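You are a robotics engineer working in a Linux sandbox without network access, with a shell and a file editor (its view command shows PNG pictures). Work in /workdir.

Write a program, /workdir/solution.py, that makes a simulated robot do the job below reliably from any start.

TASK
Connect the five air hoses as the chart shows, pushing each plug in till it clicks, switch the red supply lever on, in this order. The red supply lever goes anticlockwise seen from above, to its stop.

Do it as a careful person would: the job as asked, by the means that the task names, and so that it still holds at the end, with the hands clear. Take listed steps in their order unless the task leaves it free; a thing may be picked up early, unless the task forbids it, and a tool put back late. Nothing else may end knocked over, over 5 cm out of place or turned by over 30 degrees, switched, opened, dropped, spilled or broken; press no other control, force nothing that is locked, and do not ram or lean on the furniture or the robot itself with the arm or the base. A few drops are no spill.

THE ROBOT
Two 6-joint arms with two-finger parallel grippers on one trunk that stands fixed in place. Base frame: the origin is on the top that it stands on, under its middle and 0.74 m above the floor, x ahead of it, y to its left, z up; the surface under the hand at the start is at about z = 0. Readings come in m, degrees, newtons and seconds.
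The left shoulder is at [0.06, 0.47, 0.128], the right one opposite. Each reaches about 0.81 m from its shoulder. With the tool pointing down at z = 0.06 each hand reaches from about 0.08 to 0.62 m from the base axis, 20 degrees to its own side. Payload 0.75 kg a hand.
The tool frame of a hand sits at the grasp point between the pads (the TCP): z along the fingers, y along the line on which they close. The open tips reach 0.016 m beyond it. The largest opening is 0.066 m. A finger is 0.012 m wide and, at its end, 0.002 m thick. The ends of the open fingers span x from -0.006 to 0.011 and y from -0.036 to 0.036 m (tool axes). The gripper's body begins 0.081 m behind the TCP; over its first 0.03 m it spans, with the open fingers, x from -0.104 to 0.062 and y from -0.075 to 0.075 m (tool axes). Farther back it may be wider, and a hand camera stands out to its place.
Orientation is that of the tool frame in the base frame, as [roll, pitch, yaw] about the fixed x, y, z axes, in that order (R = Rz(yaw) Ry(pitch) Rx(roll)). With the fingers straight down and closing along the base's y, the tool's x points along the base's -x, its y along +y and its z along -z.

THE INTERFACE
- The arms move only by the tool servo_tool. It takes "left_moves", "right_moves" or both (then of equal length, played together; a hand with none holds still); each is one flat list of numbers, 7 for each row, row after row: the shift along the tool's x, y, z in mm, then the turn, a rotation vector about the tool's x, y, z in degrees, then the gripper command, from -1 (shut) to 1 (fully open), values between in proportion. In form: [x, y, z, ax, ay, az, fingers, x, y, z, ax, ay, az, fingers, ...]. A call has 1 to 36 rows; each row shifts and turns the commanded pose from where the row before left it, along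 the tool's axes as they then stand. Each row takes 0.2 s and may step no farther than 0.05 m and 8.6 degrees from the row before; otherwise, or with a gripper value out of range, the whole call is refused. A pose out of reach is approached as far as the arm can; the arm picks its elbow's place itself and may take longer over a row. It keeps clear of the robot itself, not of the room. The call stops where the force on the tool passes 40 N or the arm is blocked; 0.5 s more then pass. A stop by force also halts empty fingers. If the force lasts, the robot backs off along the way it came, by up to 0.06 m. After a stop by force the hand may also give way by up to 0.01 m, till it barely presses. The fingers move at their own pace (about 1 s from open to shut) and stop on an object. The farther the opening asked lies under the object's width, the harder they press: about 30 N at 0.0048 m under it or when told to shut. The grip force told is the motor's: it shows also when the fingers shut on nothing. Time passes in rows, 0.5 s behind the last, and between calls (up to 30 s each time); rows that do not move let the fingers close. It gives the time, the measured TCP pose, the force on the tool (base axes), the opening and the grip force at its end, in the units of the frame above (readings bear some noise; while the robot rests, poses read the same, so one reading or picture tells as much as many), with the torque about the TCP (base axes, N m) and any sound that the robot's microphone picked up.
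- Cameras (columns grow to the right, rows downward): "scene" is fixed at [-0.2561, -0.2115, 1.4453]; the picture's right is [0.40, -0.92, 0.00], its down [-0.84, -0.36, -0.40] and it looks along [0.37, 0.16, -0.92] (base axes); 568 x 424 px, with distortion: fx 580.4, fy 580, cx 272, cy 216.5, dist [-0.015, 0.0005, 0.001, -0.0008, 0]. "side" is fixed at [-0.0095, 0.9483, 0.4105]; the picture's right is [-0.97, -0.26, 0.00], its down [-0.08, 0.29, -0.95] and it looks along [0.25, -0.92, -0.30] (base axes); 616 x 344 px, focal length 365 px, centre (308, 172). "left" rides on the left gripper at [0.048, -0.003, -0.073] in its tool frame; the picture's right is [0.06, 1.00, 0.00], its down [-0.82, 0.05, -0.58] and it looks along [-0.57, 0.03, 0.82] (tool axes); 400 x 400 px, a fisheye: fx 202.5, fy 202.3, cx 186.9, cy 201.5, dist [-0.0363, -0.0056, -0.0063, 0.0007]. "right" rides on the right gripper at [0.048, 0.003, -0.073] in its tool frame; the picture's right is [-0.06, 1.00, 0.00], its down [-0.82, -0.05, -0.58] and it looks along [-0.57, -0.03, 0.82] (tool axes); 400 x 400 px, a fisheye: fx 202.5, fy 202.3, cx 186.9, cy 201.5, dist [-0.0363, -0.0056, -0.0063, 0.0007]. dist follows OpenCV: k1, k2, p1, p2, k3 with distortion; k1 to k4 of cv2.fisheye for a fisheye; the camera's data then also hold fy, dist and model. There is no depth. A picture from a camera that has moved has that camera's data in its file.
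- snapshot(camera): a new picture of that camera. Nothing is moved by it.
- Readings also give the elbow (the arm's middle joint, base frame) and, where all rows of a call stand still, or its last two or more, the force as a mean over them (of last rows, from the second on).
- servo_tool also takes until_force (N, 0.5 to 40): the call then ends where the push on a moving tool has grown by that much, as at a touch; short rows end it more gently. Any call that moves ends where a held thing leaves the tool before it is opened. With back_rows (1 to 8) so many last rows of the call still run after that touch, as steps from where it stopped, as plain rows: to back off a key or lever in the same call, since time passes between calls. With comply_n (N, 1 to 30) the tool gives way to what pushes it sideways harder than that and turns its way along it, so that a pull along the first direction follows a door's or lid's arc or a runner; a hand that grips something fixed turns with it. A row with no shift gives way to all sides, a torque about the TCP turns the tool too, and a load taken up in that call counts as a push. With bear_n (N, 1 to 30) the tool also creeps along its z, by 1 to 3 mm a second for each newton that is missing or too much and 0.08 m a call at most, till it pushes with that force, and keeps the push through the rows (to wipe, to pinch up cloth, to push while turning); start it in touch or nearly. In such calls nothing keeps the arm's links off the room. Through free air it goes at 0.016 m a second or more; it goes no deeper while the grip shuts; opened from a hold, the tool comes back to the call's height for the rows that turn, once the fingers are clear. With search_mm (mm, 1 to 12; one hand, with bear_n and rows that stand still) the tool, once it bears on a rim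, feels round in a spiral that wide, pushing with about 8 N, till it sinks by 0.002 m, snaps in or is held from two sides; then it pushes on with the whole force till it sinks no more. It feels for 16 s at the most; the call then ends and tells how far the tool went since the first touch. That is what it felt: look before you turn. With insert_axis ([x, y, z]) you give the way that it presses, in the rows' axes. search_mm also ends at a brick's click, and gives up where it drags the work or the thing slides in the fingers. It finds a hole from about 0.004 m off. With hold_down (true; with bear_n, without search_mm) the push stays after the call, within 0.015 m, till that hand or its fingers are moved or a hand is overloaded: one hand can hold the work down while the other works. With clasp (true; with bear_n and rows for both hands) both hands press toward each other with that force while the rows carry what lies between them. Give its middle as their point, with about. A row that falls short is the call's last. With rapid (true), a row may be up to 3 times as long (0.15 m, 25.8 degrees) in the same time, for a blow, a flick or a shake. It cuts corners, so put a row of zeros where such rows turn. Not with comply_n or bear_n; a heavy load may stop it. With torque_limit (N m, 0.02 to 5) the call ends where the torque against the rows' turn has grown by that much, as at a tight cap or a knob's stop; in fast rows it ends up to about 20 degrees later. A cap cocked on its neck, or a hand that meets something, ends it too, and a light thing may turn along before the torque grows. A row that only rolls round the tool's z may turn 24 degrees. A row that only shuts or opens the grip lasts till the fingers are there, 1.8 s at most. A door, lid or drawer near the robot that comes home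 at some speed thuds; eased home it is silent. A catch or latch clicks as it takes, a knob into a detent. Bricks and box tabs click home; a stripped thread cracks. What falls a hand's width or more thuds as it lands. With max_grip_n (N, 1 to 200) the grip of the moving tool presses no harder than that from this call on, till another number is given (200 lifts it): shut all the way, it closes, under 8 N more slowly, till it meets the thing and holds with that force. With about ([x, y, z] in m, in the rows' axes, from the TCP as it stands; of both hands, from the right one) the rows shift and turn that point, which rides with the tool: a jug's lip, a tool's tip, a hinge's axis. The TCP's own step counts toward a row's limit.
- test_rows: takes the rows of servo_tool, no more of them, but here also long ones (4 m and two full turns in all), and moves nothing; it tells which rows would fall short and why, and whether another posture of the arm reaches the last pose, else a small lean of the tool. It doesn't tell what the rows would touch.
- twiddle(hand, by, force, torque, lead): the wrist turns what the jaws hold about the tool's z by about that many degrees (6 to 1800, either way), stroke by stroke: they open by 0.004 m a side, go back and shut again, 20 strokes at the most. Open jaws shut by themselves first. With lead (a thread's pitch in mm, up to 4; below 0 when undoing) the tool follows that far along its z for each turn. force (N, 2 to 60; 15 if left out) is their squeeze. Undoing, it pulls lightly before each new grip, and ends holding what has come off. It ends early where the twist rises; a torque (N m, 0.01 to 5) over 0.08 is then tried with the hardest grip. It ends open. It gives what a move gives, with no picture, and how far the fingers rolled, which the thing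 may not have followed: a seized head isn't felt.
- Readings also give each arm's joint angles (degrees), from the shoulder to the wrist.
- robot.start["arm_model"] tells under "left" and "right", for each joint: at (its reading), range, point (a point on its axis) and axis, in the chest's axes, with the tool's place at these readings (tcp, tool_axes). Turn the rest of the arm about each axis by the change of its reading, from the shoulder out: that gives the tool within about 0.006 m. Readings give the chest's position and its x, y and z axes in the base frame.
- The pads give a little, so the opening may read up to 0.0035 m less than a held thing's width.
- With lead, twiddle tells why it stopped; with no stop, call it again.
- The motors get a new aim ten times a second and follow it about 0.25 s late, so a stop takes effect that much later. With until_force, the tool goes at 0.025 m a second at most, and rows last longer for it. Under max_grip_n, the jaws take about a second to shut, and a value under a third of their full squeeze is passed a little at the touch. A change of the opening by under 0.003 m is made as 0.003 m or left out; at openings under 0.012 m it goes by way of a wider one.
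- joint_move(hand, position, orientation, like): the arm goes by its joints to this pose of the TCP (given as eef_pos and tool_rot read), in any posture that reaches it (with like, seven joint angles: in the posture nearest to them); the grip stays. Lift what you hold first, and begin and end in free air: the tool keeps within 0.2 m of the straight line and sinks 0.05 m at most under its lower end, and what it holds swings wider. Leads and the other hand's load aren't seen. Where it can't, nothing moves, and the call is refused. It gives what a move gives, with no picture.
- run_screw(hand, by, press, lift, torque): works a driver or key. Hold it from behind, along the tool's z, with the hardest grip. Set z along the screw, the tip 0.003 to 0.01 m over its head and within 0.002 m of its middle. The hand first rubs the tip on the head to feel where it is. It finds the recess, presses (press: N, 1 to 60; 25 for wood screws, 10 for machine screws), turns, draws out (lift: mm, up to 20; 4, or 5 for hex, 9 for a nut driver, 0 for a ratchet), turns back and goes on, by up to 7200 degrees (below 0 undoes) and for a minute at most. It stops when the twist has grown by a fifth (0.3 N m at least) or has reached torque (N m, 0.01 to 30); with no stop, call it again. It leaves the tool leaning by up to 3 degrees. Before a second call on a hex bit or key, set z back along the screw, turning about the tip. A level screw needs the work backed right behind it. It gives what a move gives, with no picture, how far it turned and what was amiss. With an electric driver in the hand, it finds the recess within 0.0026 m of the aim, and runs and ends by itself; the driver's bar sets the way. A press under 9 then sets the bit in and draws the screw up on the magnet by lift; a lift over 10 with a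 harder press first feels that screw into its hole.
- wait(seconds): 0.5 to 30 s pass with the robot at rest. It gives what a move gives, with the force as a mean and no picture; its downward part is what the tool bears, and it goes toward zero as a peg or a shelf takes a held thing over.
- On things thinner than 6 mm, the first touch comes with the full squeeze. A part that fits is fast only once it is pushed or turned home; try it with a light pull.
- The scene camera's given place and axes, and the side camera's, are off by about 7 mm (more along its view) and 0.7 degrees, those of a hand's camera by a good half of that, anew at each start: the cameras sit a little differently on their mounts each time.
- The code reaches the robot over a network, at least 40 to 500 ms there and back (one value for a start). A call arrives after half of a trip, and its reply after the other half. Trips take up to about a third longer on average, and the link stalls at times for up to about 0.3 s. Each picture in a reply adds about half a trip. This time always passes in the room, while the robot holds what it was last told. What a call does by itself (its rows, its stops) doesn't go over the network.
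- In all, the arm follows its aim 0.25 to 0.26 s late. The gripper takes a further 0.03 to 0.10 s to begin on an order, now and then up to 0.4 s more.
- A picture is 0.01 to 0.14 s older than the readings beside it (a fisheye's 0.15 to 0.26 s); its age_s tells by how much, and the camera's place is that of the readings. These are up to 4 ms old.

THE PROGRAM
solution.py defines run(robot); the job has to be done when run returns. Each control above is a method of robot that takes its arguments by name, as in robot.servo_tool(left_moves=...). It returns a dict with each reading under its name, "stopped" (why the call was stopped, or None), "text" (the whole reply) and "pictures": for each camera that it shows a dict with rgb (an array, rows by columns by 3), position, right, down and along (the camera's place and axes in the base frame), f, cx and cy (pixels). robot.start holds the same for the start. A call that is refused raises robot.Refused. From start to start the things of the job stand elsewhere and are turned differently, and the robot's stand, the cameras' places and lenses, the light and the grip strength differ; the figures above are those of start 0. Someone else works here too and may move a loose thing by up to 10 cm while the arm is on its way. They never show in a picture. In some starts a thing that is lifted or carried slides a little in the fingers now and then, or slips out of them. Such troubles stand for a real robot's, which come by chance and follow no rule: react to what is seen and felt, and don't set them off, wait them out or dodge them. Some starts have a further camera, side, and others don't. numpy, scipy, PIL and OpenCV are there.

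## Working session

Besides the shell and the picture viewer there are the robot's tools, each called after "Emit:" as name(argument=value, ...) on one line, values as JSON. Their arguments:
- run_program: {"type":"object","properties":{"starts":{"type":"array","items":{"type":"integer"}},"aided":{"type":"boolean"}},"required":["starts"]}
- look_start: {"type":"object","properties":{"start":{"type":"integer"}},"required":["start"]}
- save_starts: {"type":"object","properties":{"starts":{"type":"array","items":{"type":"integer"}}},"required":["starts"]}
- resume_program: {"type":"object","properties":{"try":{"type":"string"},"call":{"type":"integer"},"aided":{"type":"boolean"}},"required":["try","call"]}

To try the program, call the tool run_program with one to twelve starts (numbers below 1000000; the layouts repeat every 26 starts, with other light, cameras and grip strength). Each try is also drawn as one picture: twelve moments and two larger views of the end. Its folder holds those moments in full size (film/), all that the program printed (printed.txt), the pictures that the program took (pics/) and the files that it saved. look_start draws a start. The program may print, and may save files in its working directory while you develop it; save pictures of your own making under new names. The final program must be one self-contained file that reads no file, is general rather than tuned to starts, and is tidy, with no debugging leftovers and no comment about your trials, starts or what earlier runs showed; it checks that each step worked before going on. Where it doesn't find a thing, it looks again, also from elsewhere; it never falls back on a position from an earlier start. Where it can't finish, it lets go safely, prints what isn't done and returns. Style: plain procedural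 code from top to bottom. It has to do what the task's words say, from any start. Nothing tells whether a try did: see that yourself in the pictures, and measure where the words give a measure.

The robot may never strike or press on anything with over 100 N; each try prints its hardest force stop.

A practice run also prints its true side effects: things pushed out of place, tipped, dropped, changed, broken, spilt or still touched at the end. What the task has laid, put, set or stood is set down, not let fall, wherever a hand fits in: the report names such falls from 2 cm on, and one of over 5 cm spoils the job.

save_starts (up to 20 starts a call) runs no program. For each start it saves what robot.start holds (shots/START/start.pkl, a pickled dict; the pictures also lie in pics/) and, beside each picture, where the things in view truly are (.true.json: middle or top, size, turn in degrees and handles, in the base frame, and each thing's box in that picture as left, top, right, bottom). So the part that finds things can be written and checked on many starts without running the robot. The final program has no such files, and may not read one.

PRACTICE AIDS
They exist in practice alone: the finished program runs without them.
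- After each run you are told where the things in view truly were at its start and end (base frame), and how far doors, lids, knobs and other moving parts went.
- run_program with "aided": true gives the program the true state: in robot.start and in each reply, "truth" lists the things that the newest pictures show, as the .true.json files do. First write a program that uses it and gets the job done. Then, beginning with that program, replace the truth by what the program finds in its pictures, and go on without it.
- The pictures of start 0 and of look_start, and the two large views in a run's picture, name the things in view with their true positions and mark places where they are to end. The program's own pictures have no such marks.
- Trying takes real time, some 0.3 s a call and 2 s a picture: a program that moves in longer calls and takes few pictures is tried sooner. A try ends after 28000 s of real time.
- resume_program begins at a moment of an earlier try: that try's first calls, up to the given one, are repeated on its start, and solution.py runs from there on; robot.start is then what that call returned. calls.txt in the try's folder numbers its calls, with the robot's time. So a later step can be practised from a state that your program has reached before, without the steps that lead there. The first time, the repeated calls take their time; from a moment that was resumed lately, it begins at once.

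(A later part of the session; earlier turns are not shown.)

Emit:
run_program(starts=[414,415,428,429,416,417,419,425,427,440], aided=false)

```text
start 414: the program ran to its end; ended at 944 s after 609 calls; force stops 0; side effects: none; picture: runs/041_start414/film.png
truly, at the start (base frame, m): green air hose middle [0.263, 0.155, 0.003]; green hose plug middle [0.257, 0.338, 0.008], turned 98.0 degrees; green hose plug middle [0.269, -0.028, 0.008], turned 39.0 degrees; blue air hose middle [0.068, -0.105, 0.003]; blue hose plug middle [0.095, 0.076, 0.008], turned 58.0 degrees; blue hose plug middle [0.041, -0.286, 0.008], turned 28.0 degrees; yellow air hose middle [0.19, 0.145, 0.004]; yellow hose plug middle [0.21, 0.327, 0.008], turned 84.0 degrees; yellow hose plug middle [0.175, -0.037, 0.008], turned -14.0 degrees; red air hose middle [0.202, 0.282, 0.003]; red hose plug middle [0.208, 0.465, 0.008], turned -135.0 degrees; red hose plug middle [0.197, 0.1, 0.008], turned -8.0 degrees; black air hose middle [0.249, -0.223, 0.003]; black hose plug middle [0.23, -0.041, 0.008], turned 101.0 degrees; black hose plug middle [0.267, -0.405, 0.008], turned 43.0 degrees; red supply lever middle [0.369, 0.155, 0.09], turned to 0.0 degrees (shut 0.0, open 90.0)
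truly, at the end (base frame, m): green air hose middle [0.213, 0.233, 0.024]; green hose plug middle [0.312, 0.264, 0.045], turned -132.0 degrees; green hose plug middle [0.312, 0.194, 0.045], turned 128.0 degrees; blue air hose middle [0.215, 0.094, 0.029]; blue hose plug middle [0.312, 0.144, 0.045], turned -54.0 degrees; blue hose plug middle [0.312, 0.027, 0.045], turned 90.0 degrees; yellow air hose middle [0.233, 0.191, 0.034]; yellow hose plug middle [0.312, 0.309, 0.045], turned 91.0 degrees; yellow hose plug middle [0.312, 0.074, 0.045], turned 90.0 degrees; red air hose middle [0.215, -0.073, 0.027]; red hose plug middle [0.312, -0.019, 0.045], turned 112.0 degrees; red hose plug middle [0.312, -0.139, 0.045], turned 11.0 degrees; black air hose middle [0.223, -0.156, 0.028]; black hose plug middle [0.312, -0.066, 0.045], turned 37.0 degrees; black hose plug middle [0.312, -0.253, 0.045], turned -83.0 degrees; red supply lever middle [0.383, 0.169, 0.09], turned to 90.0 degrees (shut 0.0, open 90.0)
truly, parts that move: red supply lever turns from 0 (shut) to 90 (open) degrees: 0 at the start, 0 to 90 on the way, 90 at the end
The chart says: green START 1 to SUPPLY P1, blue SUPPLY P2 to MAIN 1, yellow START 2 to MAIN 14, red MAIN 4 to CYLINDER A, black MAIN 2 to CYLINDER B
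The black hose has clicked into CYLINDER B
The black hose has clicked into MAIN 2
The green hose has clicked into START 1
The green hose has clicked into SUPPLY P1
The yellow hose has clicked into MAIN 14
The yellow hose has clicked into START 2
The red hose has clicked into CYLINDER A
The red hose has clicked into MAIN 4
The blue hose has clicked into MAIN 1
The blue hose has clicked into SUPPLY P2
All five hoses are connected and the supply is on.

start 415: the program ran to its end; ended at 2287 s after 1067 calls; force stops 0; side effects: none; picture: runs/041_start415/film.png
truly, at the start (base frame, m): green air hose middle [0.347, 0.281, 0.003]; green hose plug middle [0.395, 0.455, 0.008], turned 116.0 degrees; green hose plug middle [0.31, 0.103, 0.008], turned 57.0 degrees; blue air hose middle [0.25, -0.265, 0.003]; blue hose plug middle [0.303, -0.09, 0.008], turned -30.0 degrees; blue hose plug middle [0.192, -0.439, 0.008], turned -96.0 degrees; yellow air hose middle [0.197, 0.296, 0.003]; yellow hose plug middle [0.192, 0.479, 0.008], turned 48.0 degrees; yellow hose plug middle [0.203, 0.113, 0.008], turned 62.0 degrees; red air hose middle [0.241, 0.261, 0.003]; red hose plug middle [0.242, 0.444, 0.008], turned 59.0 degrees; red hose plug middle [0.24, 0.078, 0.008], turned 44.0 degrees; black air hose middle [0.174, -0.156, 0.003]; black hose plug middle [0.124, 0.02, 0.008], turned -137.0 degrees; black hose plug middle [0.225, -0.332, 0.008], turned 15.0 degrees; red supply lever middle [0.419, 0.155, 0.09], turned to 0.0 degrees (shut 0.0, open 90.0)
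truly, at the end (base frame, m): green air hose middle [0.263, 0.232, 0.024]; green hose plug middle [0.362, 0.264, 0.045], turned -94.0 degrees; green hose plug middle [0.362, 0.194, 0.045], turned 108.0 degrees; blue air hose middle [0.271, 0.107, 0.028]; blue hose plug middle [0.362, 0.144, 0.045], turned -104.0 degrees; blue hose plug middle [0.362, 0.027, 0.045], turned 96.0 degrees; yellow air hose middle [0.284, 0.193, 0.035]; yellow hose plug middle [0.362, 0.309, 0.045], turned -82.0 degrees; yellow hose plug middle [0.362, 0.074, 0.045], turned 80.0 degrees; red air hose middle [0.271, -0.07, 0.033]; red hose plug middle [0.362, -0.019, 0.045], turned 97.0 degrees; red hose plug middle [0.362, -0.139, 0.045], turned 90.0 degrees; black air hose middle [0.285, -0.148, 0.029]; black hose plug middle [0.362, -0.066, 0.045], turned 90.0 degrees; black hose plug middle [0.362, -0.253, 0.045], turned 90.0 degrees; red supply lever middle [0.433, 0.169, 0.09], turned to 90.0 degrees (shut 0.0, open 90.0)
truly, parts that move: red supply lever turns from 0 (shut) to 90 (open) degrees: 0 at the start, 0 to 90 on the way, 90 at the end
The chart says: green START 1 to SUPPLY P1, blue SUPPLY P2 to MAIN 1, yellow START 2 to MAIN 14, red MAIN 4 to CYLINDER A, black MAIN 2 to CYLINDER B
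The red hose has clicked into MAIN 4
The red hose has clicked into CYLINDER A
The green hose has clicked into START 1
The green hose has clicked into SUPPLY P1
The blue hose has clicked into SUPPLY P2
The blue hose has clicked into MAIN 1
The yellow hose has clicked into MAIN 14
The yellow hose has clicked into START 2
The black hose has clicked into CYLINDER B
The black hose has clicked into MAIN 2
All five hoses are connected and the supply is on.

start 428: the program ran to its end; ended at 1285 s after 746 calls; force stops 0; side effects: none; picture: runs/041_start428/film.png
truly, at the start (base frame, m): green air hose middle [0.218, 0.233, 0.003]; green hose plug middle [0.235, 0.415, 0.008], turned 90.0 degrees; green hose plug middle [0.201, 0.051, 0.008], turned 32.0 degrees; blue air hose middle [0.184, -0.305, 0.003]; blue hose plug middle [0.185, -0.122, 0.008], turned 67.0 degrees; blue hose plug middle [0.183, -0.488, 0.008], turned 37.0 degrees; yellow air hose middle [0.2, 0.346, 0.003]; yellow hose plug middle [0.236, 0.525, 0.008], turned 35.0 degrees; yellow hose plug middle [0.163, 0.166, 0.008], turned 49.0 degrees; red air hose middle [0.041, 0.133, 0.003]; red hose plug middle [0.011, 0.313, 0.008], turned 69.0 degrees; red hose plug middle [0.07, -0.048, 0.008], turned 54.0 degrees; black air hose middle [0.125, -0.172, 0.003]; black hose plug middle [0.126, 0.011, 0.008], turned 95.0 degrees; black hose plug middle [0.124, -0.355, 0.008], turned 37.0 degrees; red supply lever middle [0.319, 0.155, 0.09], turned to 0.0 degrees (shut 0.0, open 90.0)
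truly, at the end (base frame, m): green air hose middle [0.164, 0.233, 0.024]; green hose plug middle [0.262, 0.264, 0.045], turned 169.0 degrees; green hose plug middle [0.262, 0.194, 0.045], turned -120.0 degrees; blue air hose middle [0.165, 0.091, 0.026]; blue hose plug middle [0.262, 0.144, 0.045], turned -96.0 degrees; blue hose plug middle [0.262, 0.027, 0.045], turned 91.0 degrees; yellow air hose middle [0.184, 0.193, 0.035]; yellow hose plug middle [0.262, 0.309, 0.045], turned -28.0 degrees; yellow hose plug middle [0.262, 0.074, 0.045], turned 85.0 degrees; red air hose middle [0.165, -0.075, 0.027]; red hose plug middle [0.262, -0.019, 0.045], turned 91.0 degrees; red hose plug middle [0.262, -0.139, 0.045], turned 89.0 degrees; black air hose middle [0.175, -0.164, 0.029]; black hose plug middle [0.262, -0.066, 0.045], turned -90.0 degrees; black hose plug middle [0.262, -0.253, 0.045], turned -90.0 degrees; red supply lever middle [0.333, 0.169, 0.09], turned to 90.0 degrees (shut 0.0, open 90.0)
truly, parts that move: red supply lever turns from 0 (shut) to 90 (open) degrees: 0 at the start, 0 to 90 on the way, 90 at the end
The chart says: green START 1 to SUPPLY P1, blue SUPPLY P2 to MAIN 1, yellow START 2 to MAIN 14, red MAIN 4 to CYLINDER A, black MAIN 2 to CYLINDER B
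The green hose has clicked into START 1
The green hose has clicked into SUPPLY P1
The blue hose has clicked into SUPPLY P2
The blue hose has clicked into MAIN 1
The yellow hose has clicked into MAIN 14
The yellow hose has clicked into START 2
The black hose has clicked into CYLINDER B
The black hose has clicked into MAIN 2
The red hose has clicked into CYLINDER A
The red hose has clicked into MAIN 4
All five hoses are connected and the supply is on.

start 429: the program ran to its end; ended at 1030 s after 652 calls; force stops 0; side effects: none; picture: runs/041_start429/film.png
truly, at the start (base frame, m): green air hose middle [0.354, 0.308, 0.003]; green hose plug middle [0.358, 0.491, 0.008], turned 94.0 degrees; green hose plug middle [0.35, 0.125, 0.008], turned 36.0 degrees; blue air hose middle [0.109, -0.121, 0.003]; blue hose plug middle [0.091, 0.062, 0.008], turned 72.0 degrees; blue hose plug middle [0.126, -0.303, 0.008], turned 42.0 degrees; yellow air hose middle [0.126, 0.096, 0.003]; yellow hose plug middle [0.111, 0.278, 0.008], turned 51.0 degrees; yellow hose plug middle [0.142, -0.086, 0.008], turned 65.0 degrees; red air hose middle [0.262, 0.255, 0.003]; red hose plug middle [0.31, 0.432, 0.008], turned 45.0 degrees; red hose plug middle [0.215, 0.079, 0.008], turned 30.0 degrees; black air hose middle [0.321, -0.268, 0.003]; black hose plug middle [0.29, -0.087, 0.008], turned 105.0 degrees; black hose plug middle [0.352, -0.448, 0.008], turned 47.0 degrees; red supply lever middle [0.419, 0.155, 0.09], turned to 0.0 degrees (shut 0.0, open 90.0)
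truly, at the end (base frame, m): green air hose middle [0.263, 0.233, 0.024]; green hose plug middle [0.362, 0.264, 0.045], turned -144.0 degrees; green hose plug middle [0.362, 0.194, 0.045], turned -175.0 degrees; blue air hose middle [0.265, 0.092, 0.026]; blue hose plug middle [0.362, 0.144, 0.045], turned -77.0 degrees; blue hose plug middle [0.362, 0.027, 0.045], turned 116.0 degrees; yellow air hose middle [0.284, 0.194, 0.035]; yellow hose plug middle [0.362, 0.309, 0.045], turned -74.0 degrees; yellow hose plug middle [0.362, 0.074, 0.045], turned 98.0 degrees; red air hose middle [0.265, -0.074, 0.028]; red hose plug middle [0.362, -0.019, 0.045], turned 93.0 degrees; red hose plug middle [0.362, -0.139, 0.045], turned -163.0 degrees; black air hose middle [0.273, -0.156, 0.028]; black hose plug middle [0.362, -0.066, 0.045], turned 89.0 degrees; black hose plug middle [0.362, -0.253, 0.045], turned 119.0 degrees; red supply lever middle [0.433, 0.169, 0.09], turned to 90.0 degrees (shut 0.0, open 90.0)
truly, parts that move: red supply lever turns from 0 (shut) to 90 (open) degrees: 0 at the start, 0 to 90 on the way, 90 at the end
The chart says: green START 1 to SUPPLY P1, blue SUPPLY P2 to MAIN 1, yellow START 2 to MAIN 14, red MAIN 4 to CYLINDER A, black MAIN 2 to CYLINDER B
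The black hose has clicked into CYLINDER B
The black hose has clicked into MAIN 2
The red hose has clicked into MAIN 4
The red hose has clicked into CYLINDER A
The green hose has clicked into START 1
The green hose has clicked into SUPPLY P1
The blue hose has clicked into SUPPLY P2
The blue hose has clicked into MAIN 1
The yellow hose has clicked into START 2
The yellow hose has clicked into MAIN 14
All five hoses are connected and the supply is on.

start 416: the program ran to its end; ended at 1090 s after 664 calls; force stops 0; side effects: none; picture: runs/041_start416/film.png
truly, at the start (base frame, m): green air hose middle [0.302, 0.149, 0.003]; green hose plug middle [0.281, 0.33, 0.008], turned 100.0 degrees; green hose plug middle [0.316, -0.033, 0.008], turned -90.0 degrees; blue air hose middle [0.259, -0.111, 0.007]; blue hose plug middle [0.277, 0.071, 0.008], turned 177.0 degrees; blue hose plug middle [0.215, -0.289, 0.008], turned -14.0 degrees; yellow air hose middle [0.125, 0.202, 0.003]; yellow hose plug middle [0.167, 0.38, 0.008], turned 33.0 degrees; yellow hose plug middle [0.083, 0.023, 0.008], turned 47.0 degrees; red air hose middle [0.266, 0.301, 0.003]; red hose plug middle [0.271, 0.484, 0.008], turned 57.0 degrees; red hose plug middle [0.261, 0.119, 0.008], turned 42.0 degrees; black air hose middle [0.265, -0.135, 0.003]; black hose plug middle [0.25, 0.046, 0.008], turned 128.0 degrees; black hose plug middle [0.284, -0.315, 0.008], turned 79.0 degrees; red supply lever middle [0.419, 0.155, 0.09], turned to 0.0 degrees (shut 0.0, open 90.0)
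truly, at the end (base frame, m): green air hose middle [0.263, 0.236, 0.024]; green hose plug middle [0.362, 0.264, 0.045], turned -107.0 degrees; green hose plug middle [0.362, 0.194, 0.045], turned 43.0 degrees; blue air hose middle [0.266, 0.095, 0.026]; blue hose plug middle [0.362, 0.144, 0.045], turned 90.0 degrees; blue hose plug middle [0.362, 0.027, 0.045], turned 90.0 degrees; yellow air hose middle [0.284, 0.194, 0.035]; yellow hose plug middle [0.362, 0.309, 0.045], turned -89.0 degrees; yellow hose plug middle [0.362, 0.074, 0.045], turned -92.0 degrees; red air hose middle [0.278, -0.046, 0.028]; red hose plug middle [0.362, -0.019, 0.045], turned 118.0 degrees; red hose plug middle [0.362, -0.139, 0.045], turned 88.0 degrees; black air hose middle [0.273, -0.156, 0.029]; black hose plug middle [0.362, -0.066, 0.045], turned 101.0 degrees; black hose plug middle [0.362, -0.253, 0.045], turned 91.0 degrees; red supply lever middle [0.433, 0.169, 0.09], turned to 90.0 degrees (shut 0.0, open 90.0)
truly, parts that move: red supply lever turns from 0 (shut) to 90 (open) degrees: 0 at the start, 0 to 90 on the way, 90 at the end
The chart says: green START 1 to SUPPLY P1, blue SUPPLY P2 to MAIN 1, yellow START 2 to MAIN 14, red MAIN 4 to CYLINDER A, black MAIN 2 to CYLINDER B
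The green hose has clicked into SUPPLY P1
The green hose has clicked into START 1
The black hose has clicked into MAIN 2
The black hose has clicked into CYLINDER B
The red hose has clicked into MAIN 4
The red hose has clicked into CYLINDER A
The blue hose has clicked into SUPPLY P2
The blue hose has clicked into MAIN 1
The yellow hose has clicked into START 2
The yellow hose has clicked into MAIN 14
All five hoses are connected and the supply is on.

start 417: the program ran to its end; ended at 1137 s after 641 calls; force stops 0; side effects: none; picture: runs/041_start417/film.png
truly, at the start (base frame, m): green air hose middle [0.351, 0.288, 0.003]; green hose plug middle [0.354, 0.471, 0.008], turned 94.0 degrees; green hose plug middle [0.347, 0.105, 0.008], turned 37.0 degrees; blue air hose middle [0.082, -0.136, 0.003]; blue hose plug middle [0.098, 0.047, 0.008], turned 62.0 degrees; blue hose plug middle [0.066, -0.318, 0.008], turned 32.0 degrees; yellow air hose middle [0.212, 0.14, 0.003]; yellow hose plug middle [0.205, 0.323, 0.008], turned 49.0 degrees; yellow hose plug middle [0.219, -0.043, 0.008], turned 62.0 degrees; red air hose middle [0.315, 0.219, 0.003]; red hose plug middle [0.316, 0.402, 0.008], turned 59.0 degrees; red hose plug middle [0.314, 0.036, 0.008], turned 44.0 degrees; black air hose middle [0.228, -0.188, 0.003]; black hose plug middle [0.167, -0.015, 0.008], turned 114.0 degrees; black hose plug middle [0.289, -0.36, 0.008], turned 57.0 degrees; red supply lever middle [0.419, 0.155, 0.09], turned to 0.0 degrees (shut 0.0, open 90.0)
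truly, at the end (base frame, m): green air hose middle [0.263, 0.234, 0.024]; green hose plug middle [0.362, 0.264, 0.045], turned -139.0 degrees; green hose plug middle [0.362, 0.194, 0.045], turned 55.0 degrees; blue air hose middle [0.265, 0.09, 0.025]; blue hose plug middle [0.362, 0.144, 0.045], turned 91.0 degrees; blue hose plug middle [0.362, 0.027, 0.045], turned 79.0 degrees; yellow air hose middle [0.284, 0.194, 0.035]; yellow hose plug middle [0.362, 0.309, 0.045], turned -61.0 degrees; yellow hose plug middle [0.362, 0.074, 0.045], turned 107.0 degrees; red air hose middle [0.265, -0.076, 0.027]; red hose plug middle [0.362, -0.019, 0.045], turned 94.0 degrees; red hose plug middle [0.362, -0.139, 0.045], turned -88.0 degrees; black air hose middle [0.273, -0.156, 0.027]; black hose plug middle [0.362, -0.066, 0.045], turned 70.0 degrees; black hose plug middle [0.362, -0.253, 0.045], turned -6.0 degrees; red supply lever middle [0.433, 0.169, 0.09], turned to 90.0 degrees (shut 0.0, open 90.0)
truly, parts that move: red supply lever turns from 0 (shut) to 90 (open) degrees: 0 at the start, 0 to 90 on the way, 90 at the end
The chart says: green START 1 to SUPPLY P1, blue SUPPLY P2 to MAIN 1, yellow START 2 to MAIN 14, red MAIN 4 to CYLINDER A, black MAIN 2 to CYLINDER B
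The black hose has clicked into MAIN 2
The black hose has clicked into CYLINDER B
The red hose has clicked into CYLINDER A
The red hose has clicked into MAIN 4
The green hose has clicked into START 1
The green hose has clicked into SUPPLY P1
The blue hose has clicked into SUPPLY P2
The blue hose has clicked into MAIN 1
The yellow hose has clicked into START 2
The yellow hose has clicked into MAIN 14
All five hoses are connected and the supply is on.

start 419: the program ran to its end; ended at 3402 s after 1498 calls; force stops 3, the hardest at 45 N; side effects: none; picture: runs/041_start419/film.png
truly, at the start (base frame, m): green air hose middle [0.271, 0.136, 0.003]; green hose plug middle [0.253, 0.318, 0.008], turned 107.0 degrees; green hose plug middle [0.28, -0.046, 0.008], turned 48.0 degrees; blue air hose middle [0.285, -0.288, 0.003]; blue hose plug middle [0.261, -0.106, 0.008], turned 75.0 degrees; blue hose plug middle [0.31, -0.469, 0.008], turned 45.0 degrees; yellow air hose middle [0.133, 0.109, 0.003]; yellow hose plug middle [0.113, 0.289, 0.008], turned 140.0 degrees; yellow hose plug middle [0.202, -0.058, 0.008], turned -156.0 degrees; red air hose middle [0.274, 0.296, 0.003]; red hose plug middle [0.256, 0.478, 0.008], turned 62.0 degrees; red hose plug middle [0.291, 0.114, 0.008], turned 41.0 degrees; black air hose middle [0.146, -0.182, 0.009]; black hose plug middle [0.223, -0.02, 0.009], turned 58.0 degrees; black hose plug middle [0.108, -0.36, 0.008], turned -3.0 degrees; red supply lever middle [0.369, 0.105, 0.09], turned to 0.0 degrees (shut 0.0, open 90.0)
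truly, at the end (base frame, m): green air hose middle [0.224, 0.162, 0.027]; green hose plug middle [0.312, 0.214, 0.045], turned 109.0 degrees; green hose plug middle [0.312, 0.144, 0.045], turned -88.0 degrees; blue air hose middle [0.215, 0.042, 0.027]; blue hose plug middle [0.312, 0.094, 0.045], turned -31.0 degrees; blue hose plug middle [0.312, -0.023, 0.045], turned -79.0 degrees; yellow air hose middle [0.232, 0.141, 0.044]; yellow hose plug middle [0.312, 0.259, 0.045], turned 94.0 degrees; yellow hose plug middle [0.312, 0.024, 0.045], turned 31.0 degrees; red air hose middle [0.217, -0.123, 0.022]; red hose plug middle [0.312, -0.069, 0.045], turned 89.0 degrees; red hose plug middle [0.312, -0.189, 0.045], turned -90.0 degrees; black air hose middle [0.223, -0.205, 0.028]; black hose plug middle [0.312, -0.116, 0.045], turned 90.0 degrees; black hose plug middle [0.312, -0.303, 0.045], turned -52.0 degrees; red supply lever middle [0.383, 0.119, 0.09], turned to 90.0 degrees (shut 0.0, open 90.0)
truly, parts that move: red supply lever turns from 0 (shut) to 90 (open) degrees: 0 at the start, 0 to 90 on the way, 90 at the end
The chart says: green START 1 to SUPPLY P1, blue SUPPLY P2 to MAIN 1, yellow START 2 to MAIN 14, red MAIN 4 to CYLINDER A, black MAIN 2 to CYLINDER B
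The green hose has clicked into START 1
The green hose has clicked into SUPPLY P1
The yellow hose has clicked into START 2
The yellow hose has clicked into MAIN 14
The red hose has clicked into CYLINDER A
The red hose has clicked into MAIN 4
The blue hose has clicked into MAIN 1
The blue hose has clicked into SUPPLY P2
The black hose has clicked into MAIN 2
The black hose has clicked into CYLINDER B
All five hoses are connected and the supply is on.

start 425: the program ran to its end; ended at 2014 s after 969 calls; force stops 0; side effects: none; picture: runs/041_start425/film.png
truly, at the start (base frame, m): green air hose middle [0.309, 0.304, 0.003]; green hose plug middle [0.291, 0.487, 0.008], turned 101.0 degrees; green hose plug middle [0.326, 0.122, 0.008], turned 43.0 degrees; blue air hose middle [0.122, -0.162, 0.003]; blue hose plug middle [0.089, 0.018, 0.008], turned 77.0 degrees; blue hose plug middle [0.155, -0.342, 0.008], turned 47.0 degrees; yellow air hose middle [0.168, 0.201, 0.003]; yellow hose plug middle [0.172, 0.384, 0.008], turned 44.0 degrees; yellow hose plug middle [0.165, 0.018, 0.008], turned 57.0 degrees; red air hose middle [0.149, 0.135, 0.003]; red hose plug middle [0.143, 0.318, 0.008], turned 61.0 degrees; red hose plug middle [0.155, -0.048, 0.008], turned 46.0 degrees; black air hose middle [0.229, -0.233, 0.003]; black hose plug middle [0.245, -0.05, 0.008], turned 90.0 degrees; black hose plug middle [0.213, -0.415, 0.008], turned 33.0 degrees; red supply lever middle [0.419, 0.155, 0.09], turned to 0.0 degrees (shut 0.0, open 90.0)
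truly, at the end (base frame, m): green air hose middle [0.263, 0.236, 0.024]; green hose plug middle [0.362, 0.264, 0.045], turned -92.0 degrees; green hose plug middle [0.362, 0.194, 0.045], turned 76.0 degrees; blue air hose middle [0.264, 0.093, 0.031]; blue hose plug middle [0.362, 0.144, 0.045], turned -45.0 degrees; blue hose plug middle [0.362, 0.027, 0.045], turned 90.0 degrees; yellow air hose middle [0.284, 0.195, 0.035]; yellow hose plug middle [0.362, 0.309, 0.045], turned -52.0 degrees; yellow hose plug middle [0.362, 0.074, 0.045], turned 89.0 degrees; red air hose middle [0.266, -0.07, 0.027]; red hose plug middle [0.362, -0.019, 0.045], turned 68.0 degrees; red hose plug middle [0.362, -0.139, 0.045], turned 90.0 degrees; black air hose middle [0.273, -0.156, 0.028]; black hose plug middle [0.362, -0.066, 0.045], turned 95.0 degrees; black hose plug middle [0.362, -0.253, 0.045], turned -155.0 degrees; red supply lever middle [0.433, 0.169, 0.09], turned to 90.0 degrees (shut 0.0, open 90.0)
truly, parts that move: red supply lever turns from 0 (shut) to 90 (open) degrees: 0 at the start, 0 to 90 on the way, 90 at the end
The chart says: green START 1 to SUPPLY P1, blue SUPPLY P2 to MAIN 1, yellow START 2 to MAIN 14, red MAIN 4 to CYLINDER A, black MAIN 2 to CYLINDER B
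The black hose has clicked into MAIN 2
The black hose has clicked into CYLINDER B
The red hose has clicked into MAIN 4
The red hose has clicked into CYLINDER A
The green hose has clicked into SUPPLY P1
The green hose has clicked into START 1
The yellow hose has clicked into START 2
The yellow hose has clicked into MAIN 14
The blue hose has clicked into MAIN 1
The blue hose has clicked into SUPPLY P2
All five hoses are connected and the supply is on.

start 427: the program ran to its end; ended at 1083 s after 645 calls; force stops 0; side effects: none; picture: runs/041_start427/film.png
truly, at the start (base frame, m): green air hose middle [0.298, 0.124, 0.003]; green hose plug middle [0.283, 0.304, 0.008], turned 162.0 degrees; green hose plug middle [0.34, -0.053, 0.008], turned 39.0 degrees; blue air hose middle [0.189, -0.249, 0.003]; blue hose plug middle [0.177, -0.066, 0.008], turned 71.0 degrees; blue hose plug middle [0.201, -0.431, 0.008], turned 41.0 degrees; yellow air hose middle [0.155, 0.12, 0.003]; yellow hose plug middle [0.192, 0.299, 0.008], turned 37.0 degrees; yellow hose plug middle [0.118, -0.059, 0.008], turned 50.0 degrees; red air hose middle [0.241, 0.282, 0.003]; red hose plug middle [0.233, 0.465, 0.008], turned -111.0 degrees; red hose plug middle [0.25, 0.1, 0.008], turned -84.0 degrees; black air hose middle [0.163, -0.1, 0.003]; black hose plug middle [0.165, 0.083, 0.008], turned 96.0 degrees; black hose plug middle [0.16, -0.283, 0.008], turned 38.0 degrees; red supply lever middle [0.419, 0.155, 0.09], turned to 0.0 degrees (shut 0.0, open 90.0)
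truly, at the end (base frame, m): green air hose middle [0.263, 0.234, 0.024]; green hose plug middle [0.362, 0.264, 0.045], turned -100.0 degrees; green hose plug middle [0.362, 0.194, 0.045], turned 85.0 degrees; blue air hose middle [0.266, 0.093, 0.026]; blue hose plug middle [0.362, 0.144, 0.045], turned -53.0 degrees; blue hose plug middle [0.362, 0.027, 0.045], turned 91.0 degrees; yellow air hose middle [0.284, 0.194, 0.035]; yellow hose plug middle [0.362, 0.309, 0.045], turned -139.0 degrees; yellow hose plug middle [0.362, 0.074, 0.045], turned 94.0 degrees; red air hose middle [0.265, -0.074, 0.028]; red hose plug middle [0.362, -0.019, 0.045], turned 90.0 degrees; red hose plug middle [0.362, -0.139, 0.045], turned 71.0 degrees; black air hose middle [0.273, -0.155, 0.029]; black hose plug middle [0.362, -0.066, 0.045], turned 89.0 degrees; black hose plug middle [0.362, -0.253, 0.045], turned -168.0 degrees; red supply lever middle [0.433, 0.169, 0.09], turned to 90.0 degrees (shut 0.0, open 90.0)
truly, parts that move: red supply lever turns from 0 (shut) to 90 (open) degrees: 0 at the start, 0 to 90 on the way, 90 at the end
The chart says: green START 1 to SUPPLY P1, blue SUPPLY P2 to MAIN 1, yellow START 2 to MAIN 14, red MAIN 4 to CYLINDER A, black MAIN 2 to CYLINDER B
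The black hose has clicked into CYLINDER B
The black hose has clicked into MAIN 2
The red hose has clicked into CYLINDER A
The red hose has clicked into MAIN 4
The green hose has clicked into START 1
The green hose has clicked into SUPPLY P1
The blue hose has clicked into MAIN 1
The blue hose has clicked into SUPPLY P2
The yellow hose has clicked into START 2
The yellow hose has clicked into MAIN 14
All five hoses are connected and the supply is on.

start 440: the program ran to its end; ended at 1086 s after 667 calls; force stops 0; side effects: none; picture: runs/041_start440/film.png
truly, at the start (base frame, m): green air hose middle [0.263, 0.155, 0.003]; green hose plug middle [0.257, 0.338, 0.008], turned 98.0 degrees; green hose plug middle [0.269, -0.028, 0.008], turned 39.0 degrees; blue air hose middle [0.068, -0.105, 0.003]; blue hose plug middle [0.095, 0.076, 0.008], turned 58.0 degrees; blue hose plug middle [0.041, -0.286, 0.008], turned 28.0 degrees; yellow air hose middle [0.19, 0.145, 0.004]; yellow hose plug middle [0.21, 0.327, 0.008], turned 84.0 degrees; yellow hose plug middle [0.175, -0.037, 0.008], turned -14.0 degrees; red air hose middle [0.202, 0.282, 0.003]; red hose plug middle [0.208, 0.465, 0.008], turned -135.0 degrees; red hose plug middle [0.197, 0.1, 0.008], turned -8.0 degrees; black air hose middle [0.249, -0.223, 0.003]; black hose plug middle [0.23, -0.041, 0.008], turned 101.0 degrees; black hose plug middle [0.267, -0.405, 0.008], turned 43.0 degrees; red supply lever middle [0.369, 0.155, 0.09], turned to 0.0 degrees (shut 0.0, open 90.0)
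truly, at the end (base frame, m): green air hose middle [0.239, 0.178, 0.025]; green hose plug middle [0.311, 0.264, 0.045], turned 111.0 degrees; green hose plug middle [0.311, 0.194, 0.045], turned -87.0 degrees; blue air hose middle [0.215, 0.094, 0.028]; blue hose plug middle [0.312, 0.144, 0.045], turned -91.0 degrees; blue hose plug middle [0.312, 0.027, 0.045], turned 89.0 degrees; yellow air hose middle [0.233, 0.19, 0.032]; yellow hose plug middle [0.311, 0.309, 0.045], turned -142.0 degrees; yellow hose plug middle [0.312, 0.074, 0.045], turned 93.0 degrees; red air hose middle [0.216, -0.07, 0.026]; red hose plug middle [0.312, -0.019, 0.045], turned 95.0 degrees; red hose plug middle [0.312, -0.139, 0.045], turned 95.0 degrees; black air hose middle [0.223, -0.156, 0.027]; black hose plug middle [0.312, -0.066, 0.045], turned 95.0 degrees; black hose plug middle [0.312, -0.253, 0.045], turned -81.0 degrees; red supply lever middle [0.383, 0.169, 0.09], turned to 90.0 degrees (shut 0.0, open 90.0)
truly, parts that move: red supply lever turns from 0 (shut) to 90 (open) degrees: 0 at the start, 0 to 90 on the way, 90 at the end
The chart says: green START 1 to SUPPLY P1, blue SUPPLY P2 to MAIN 1, yellow START 2 to MAIN 14, red MAIN 4 to CYLINDER A, black MAIN 2 to CYLINDER B
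The black hose has clicked into CYLINDER B
The black hose has clicked into MAIN 2
The green hose has clicked into START 1
The green hose has clicked into SUPPLY P1
The yellow hose has clicked into START 2
The yellow hose has clicked into MAIN 14
The red hose has clicked into MAIN 4
The red hose has clicked into CYLINDER A
The blue hose has clicked into MAIN 1
The blue hose has clicked into SUPPLY P2
All five hoses are connected and the supply is on.
```

```bash
cd /workdir; cmp solution.py final_041.py && echo same; f=runs/041_start419; grep -n -i -E "force|stopp" $f/calls.txt | grep -v -i "until_force" | head -10 | cut -c1-260; echo; grep -n -i -E "passed|40 N|45 N" $f/calls.txt | head | cut -c1-300; head -5 $f/calls.txt | cut -c1-200
```

```text
same

1 1.3 s servo_tool
2 3.2 s servo_tool
3 3.5 s snapshot
4 6.2 s servo_tool
5 6.5 s snapshot
```

View /workdir/runs/041_start419/film.png

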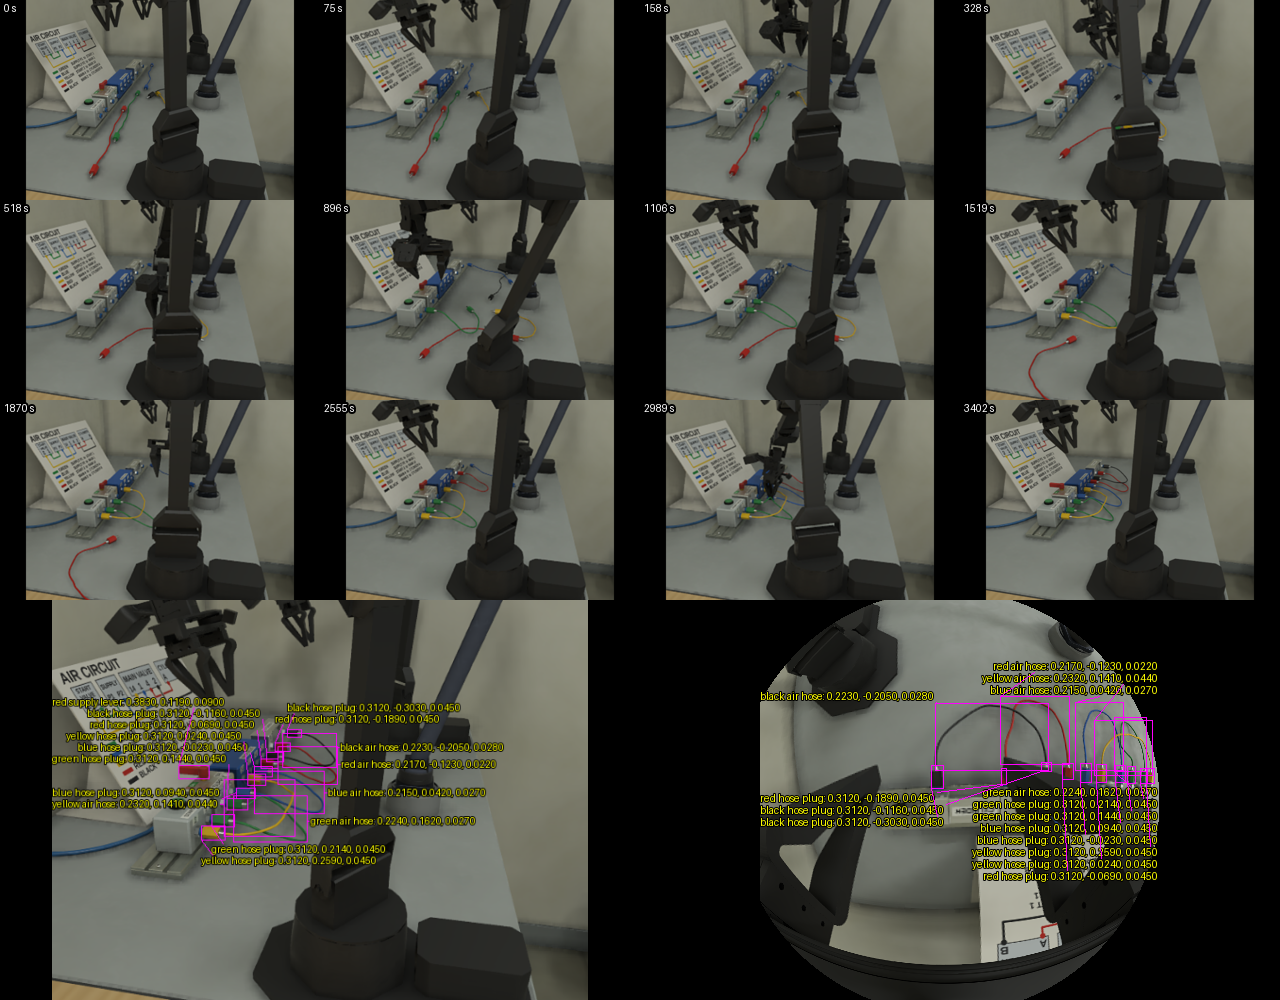

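View /workdir/runs/041_start440/film.png

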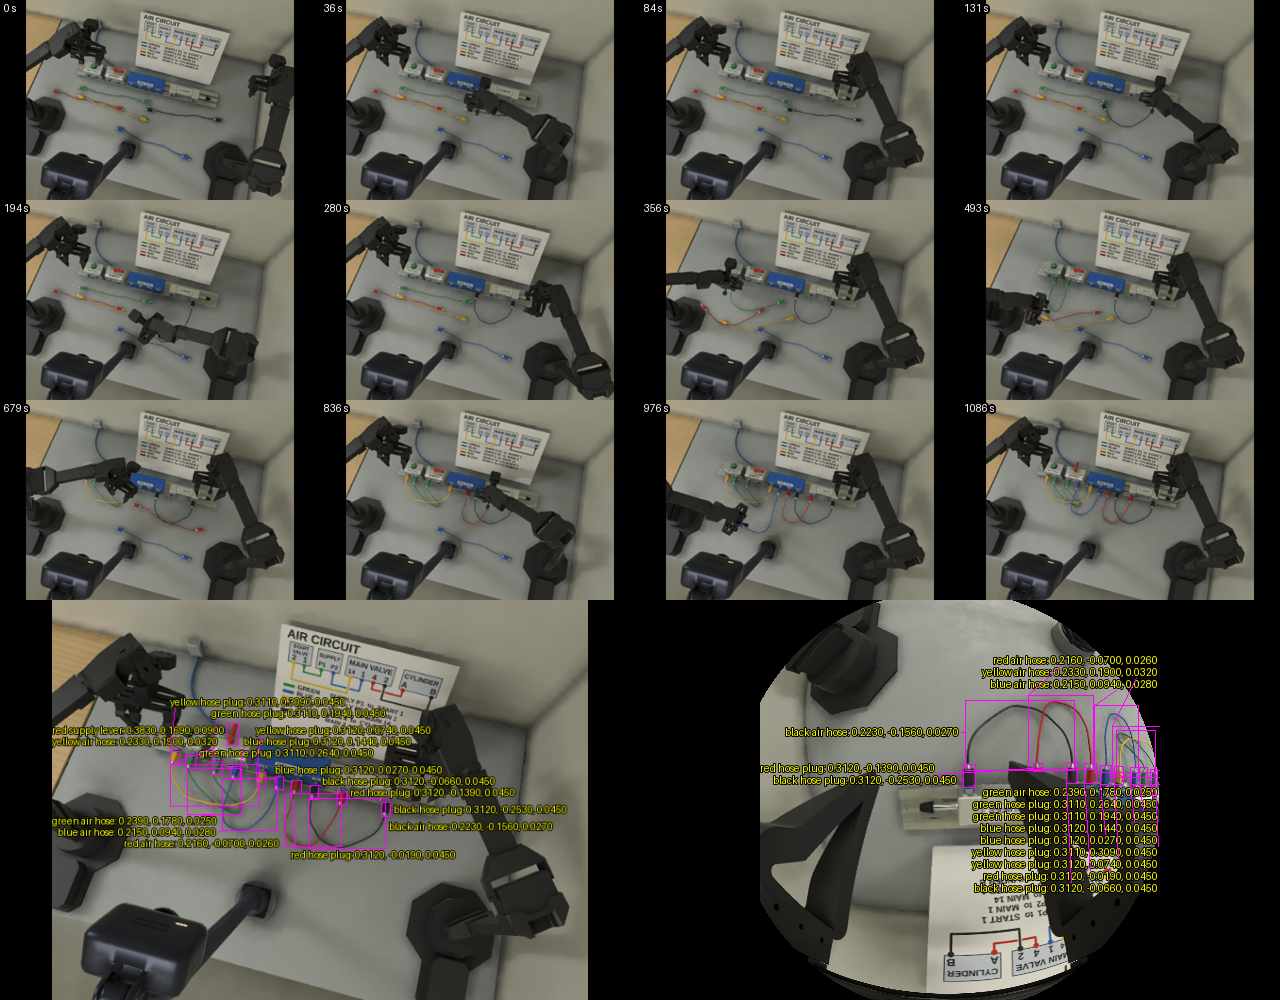

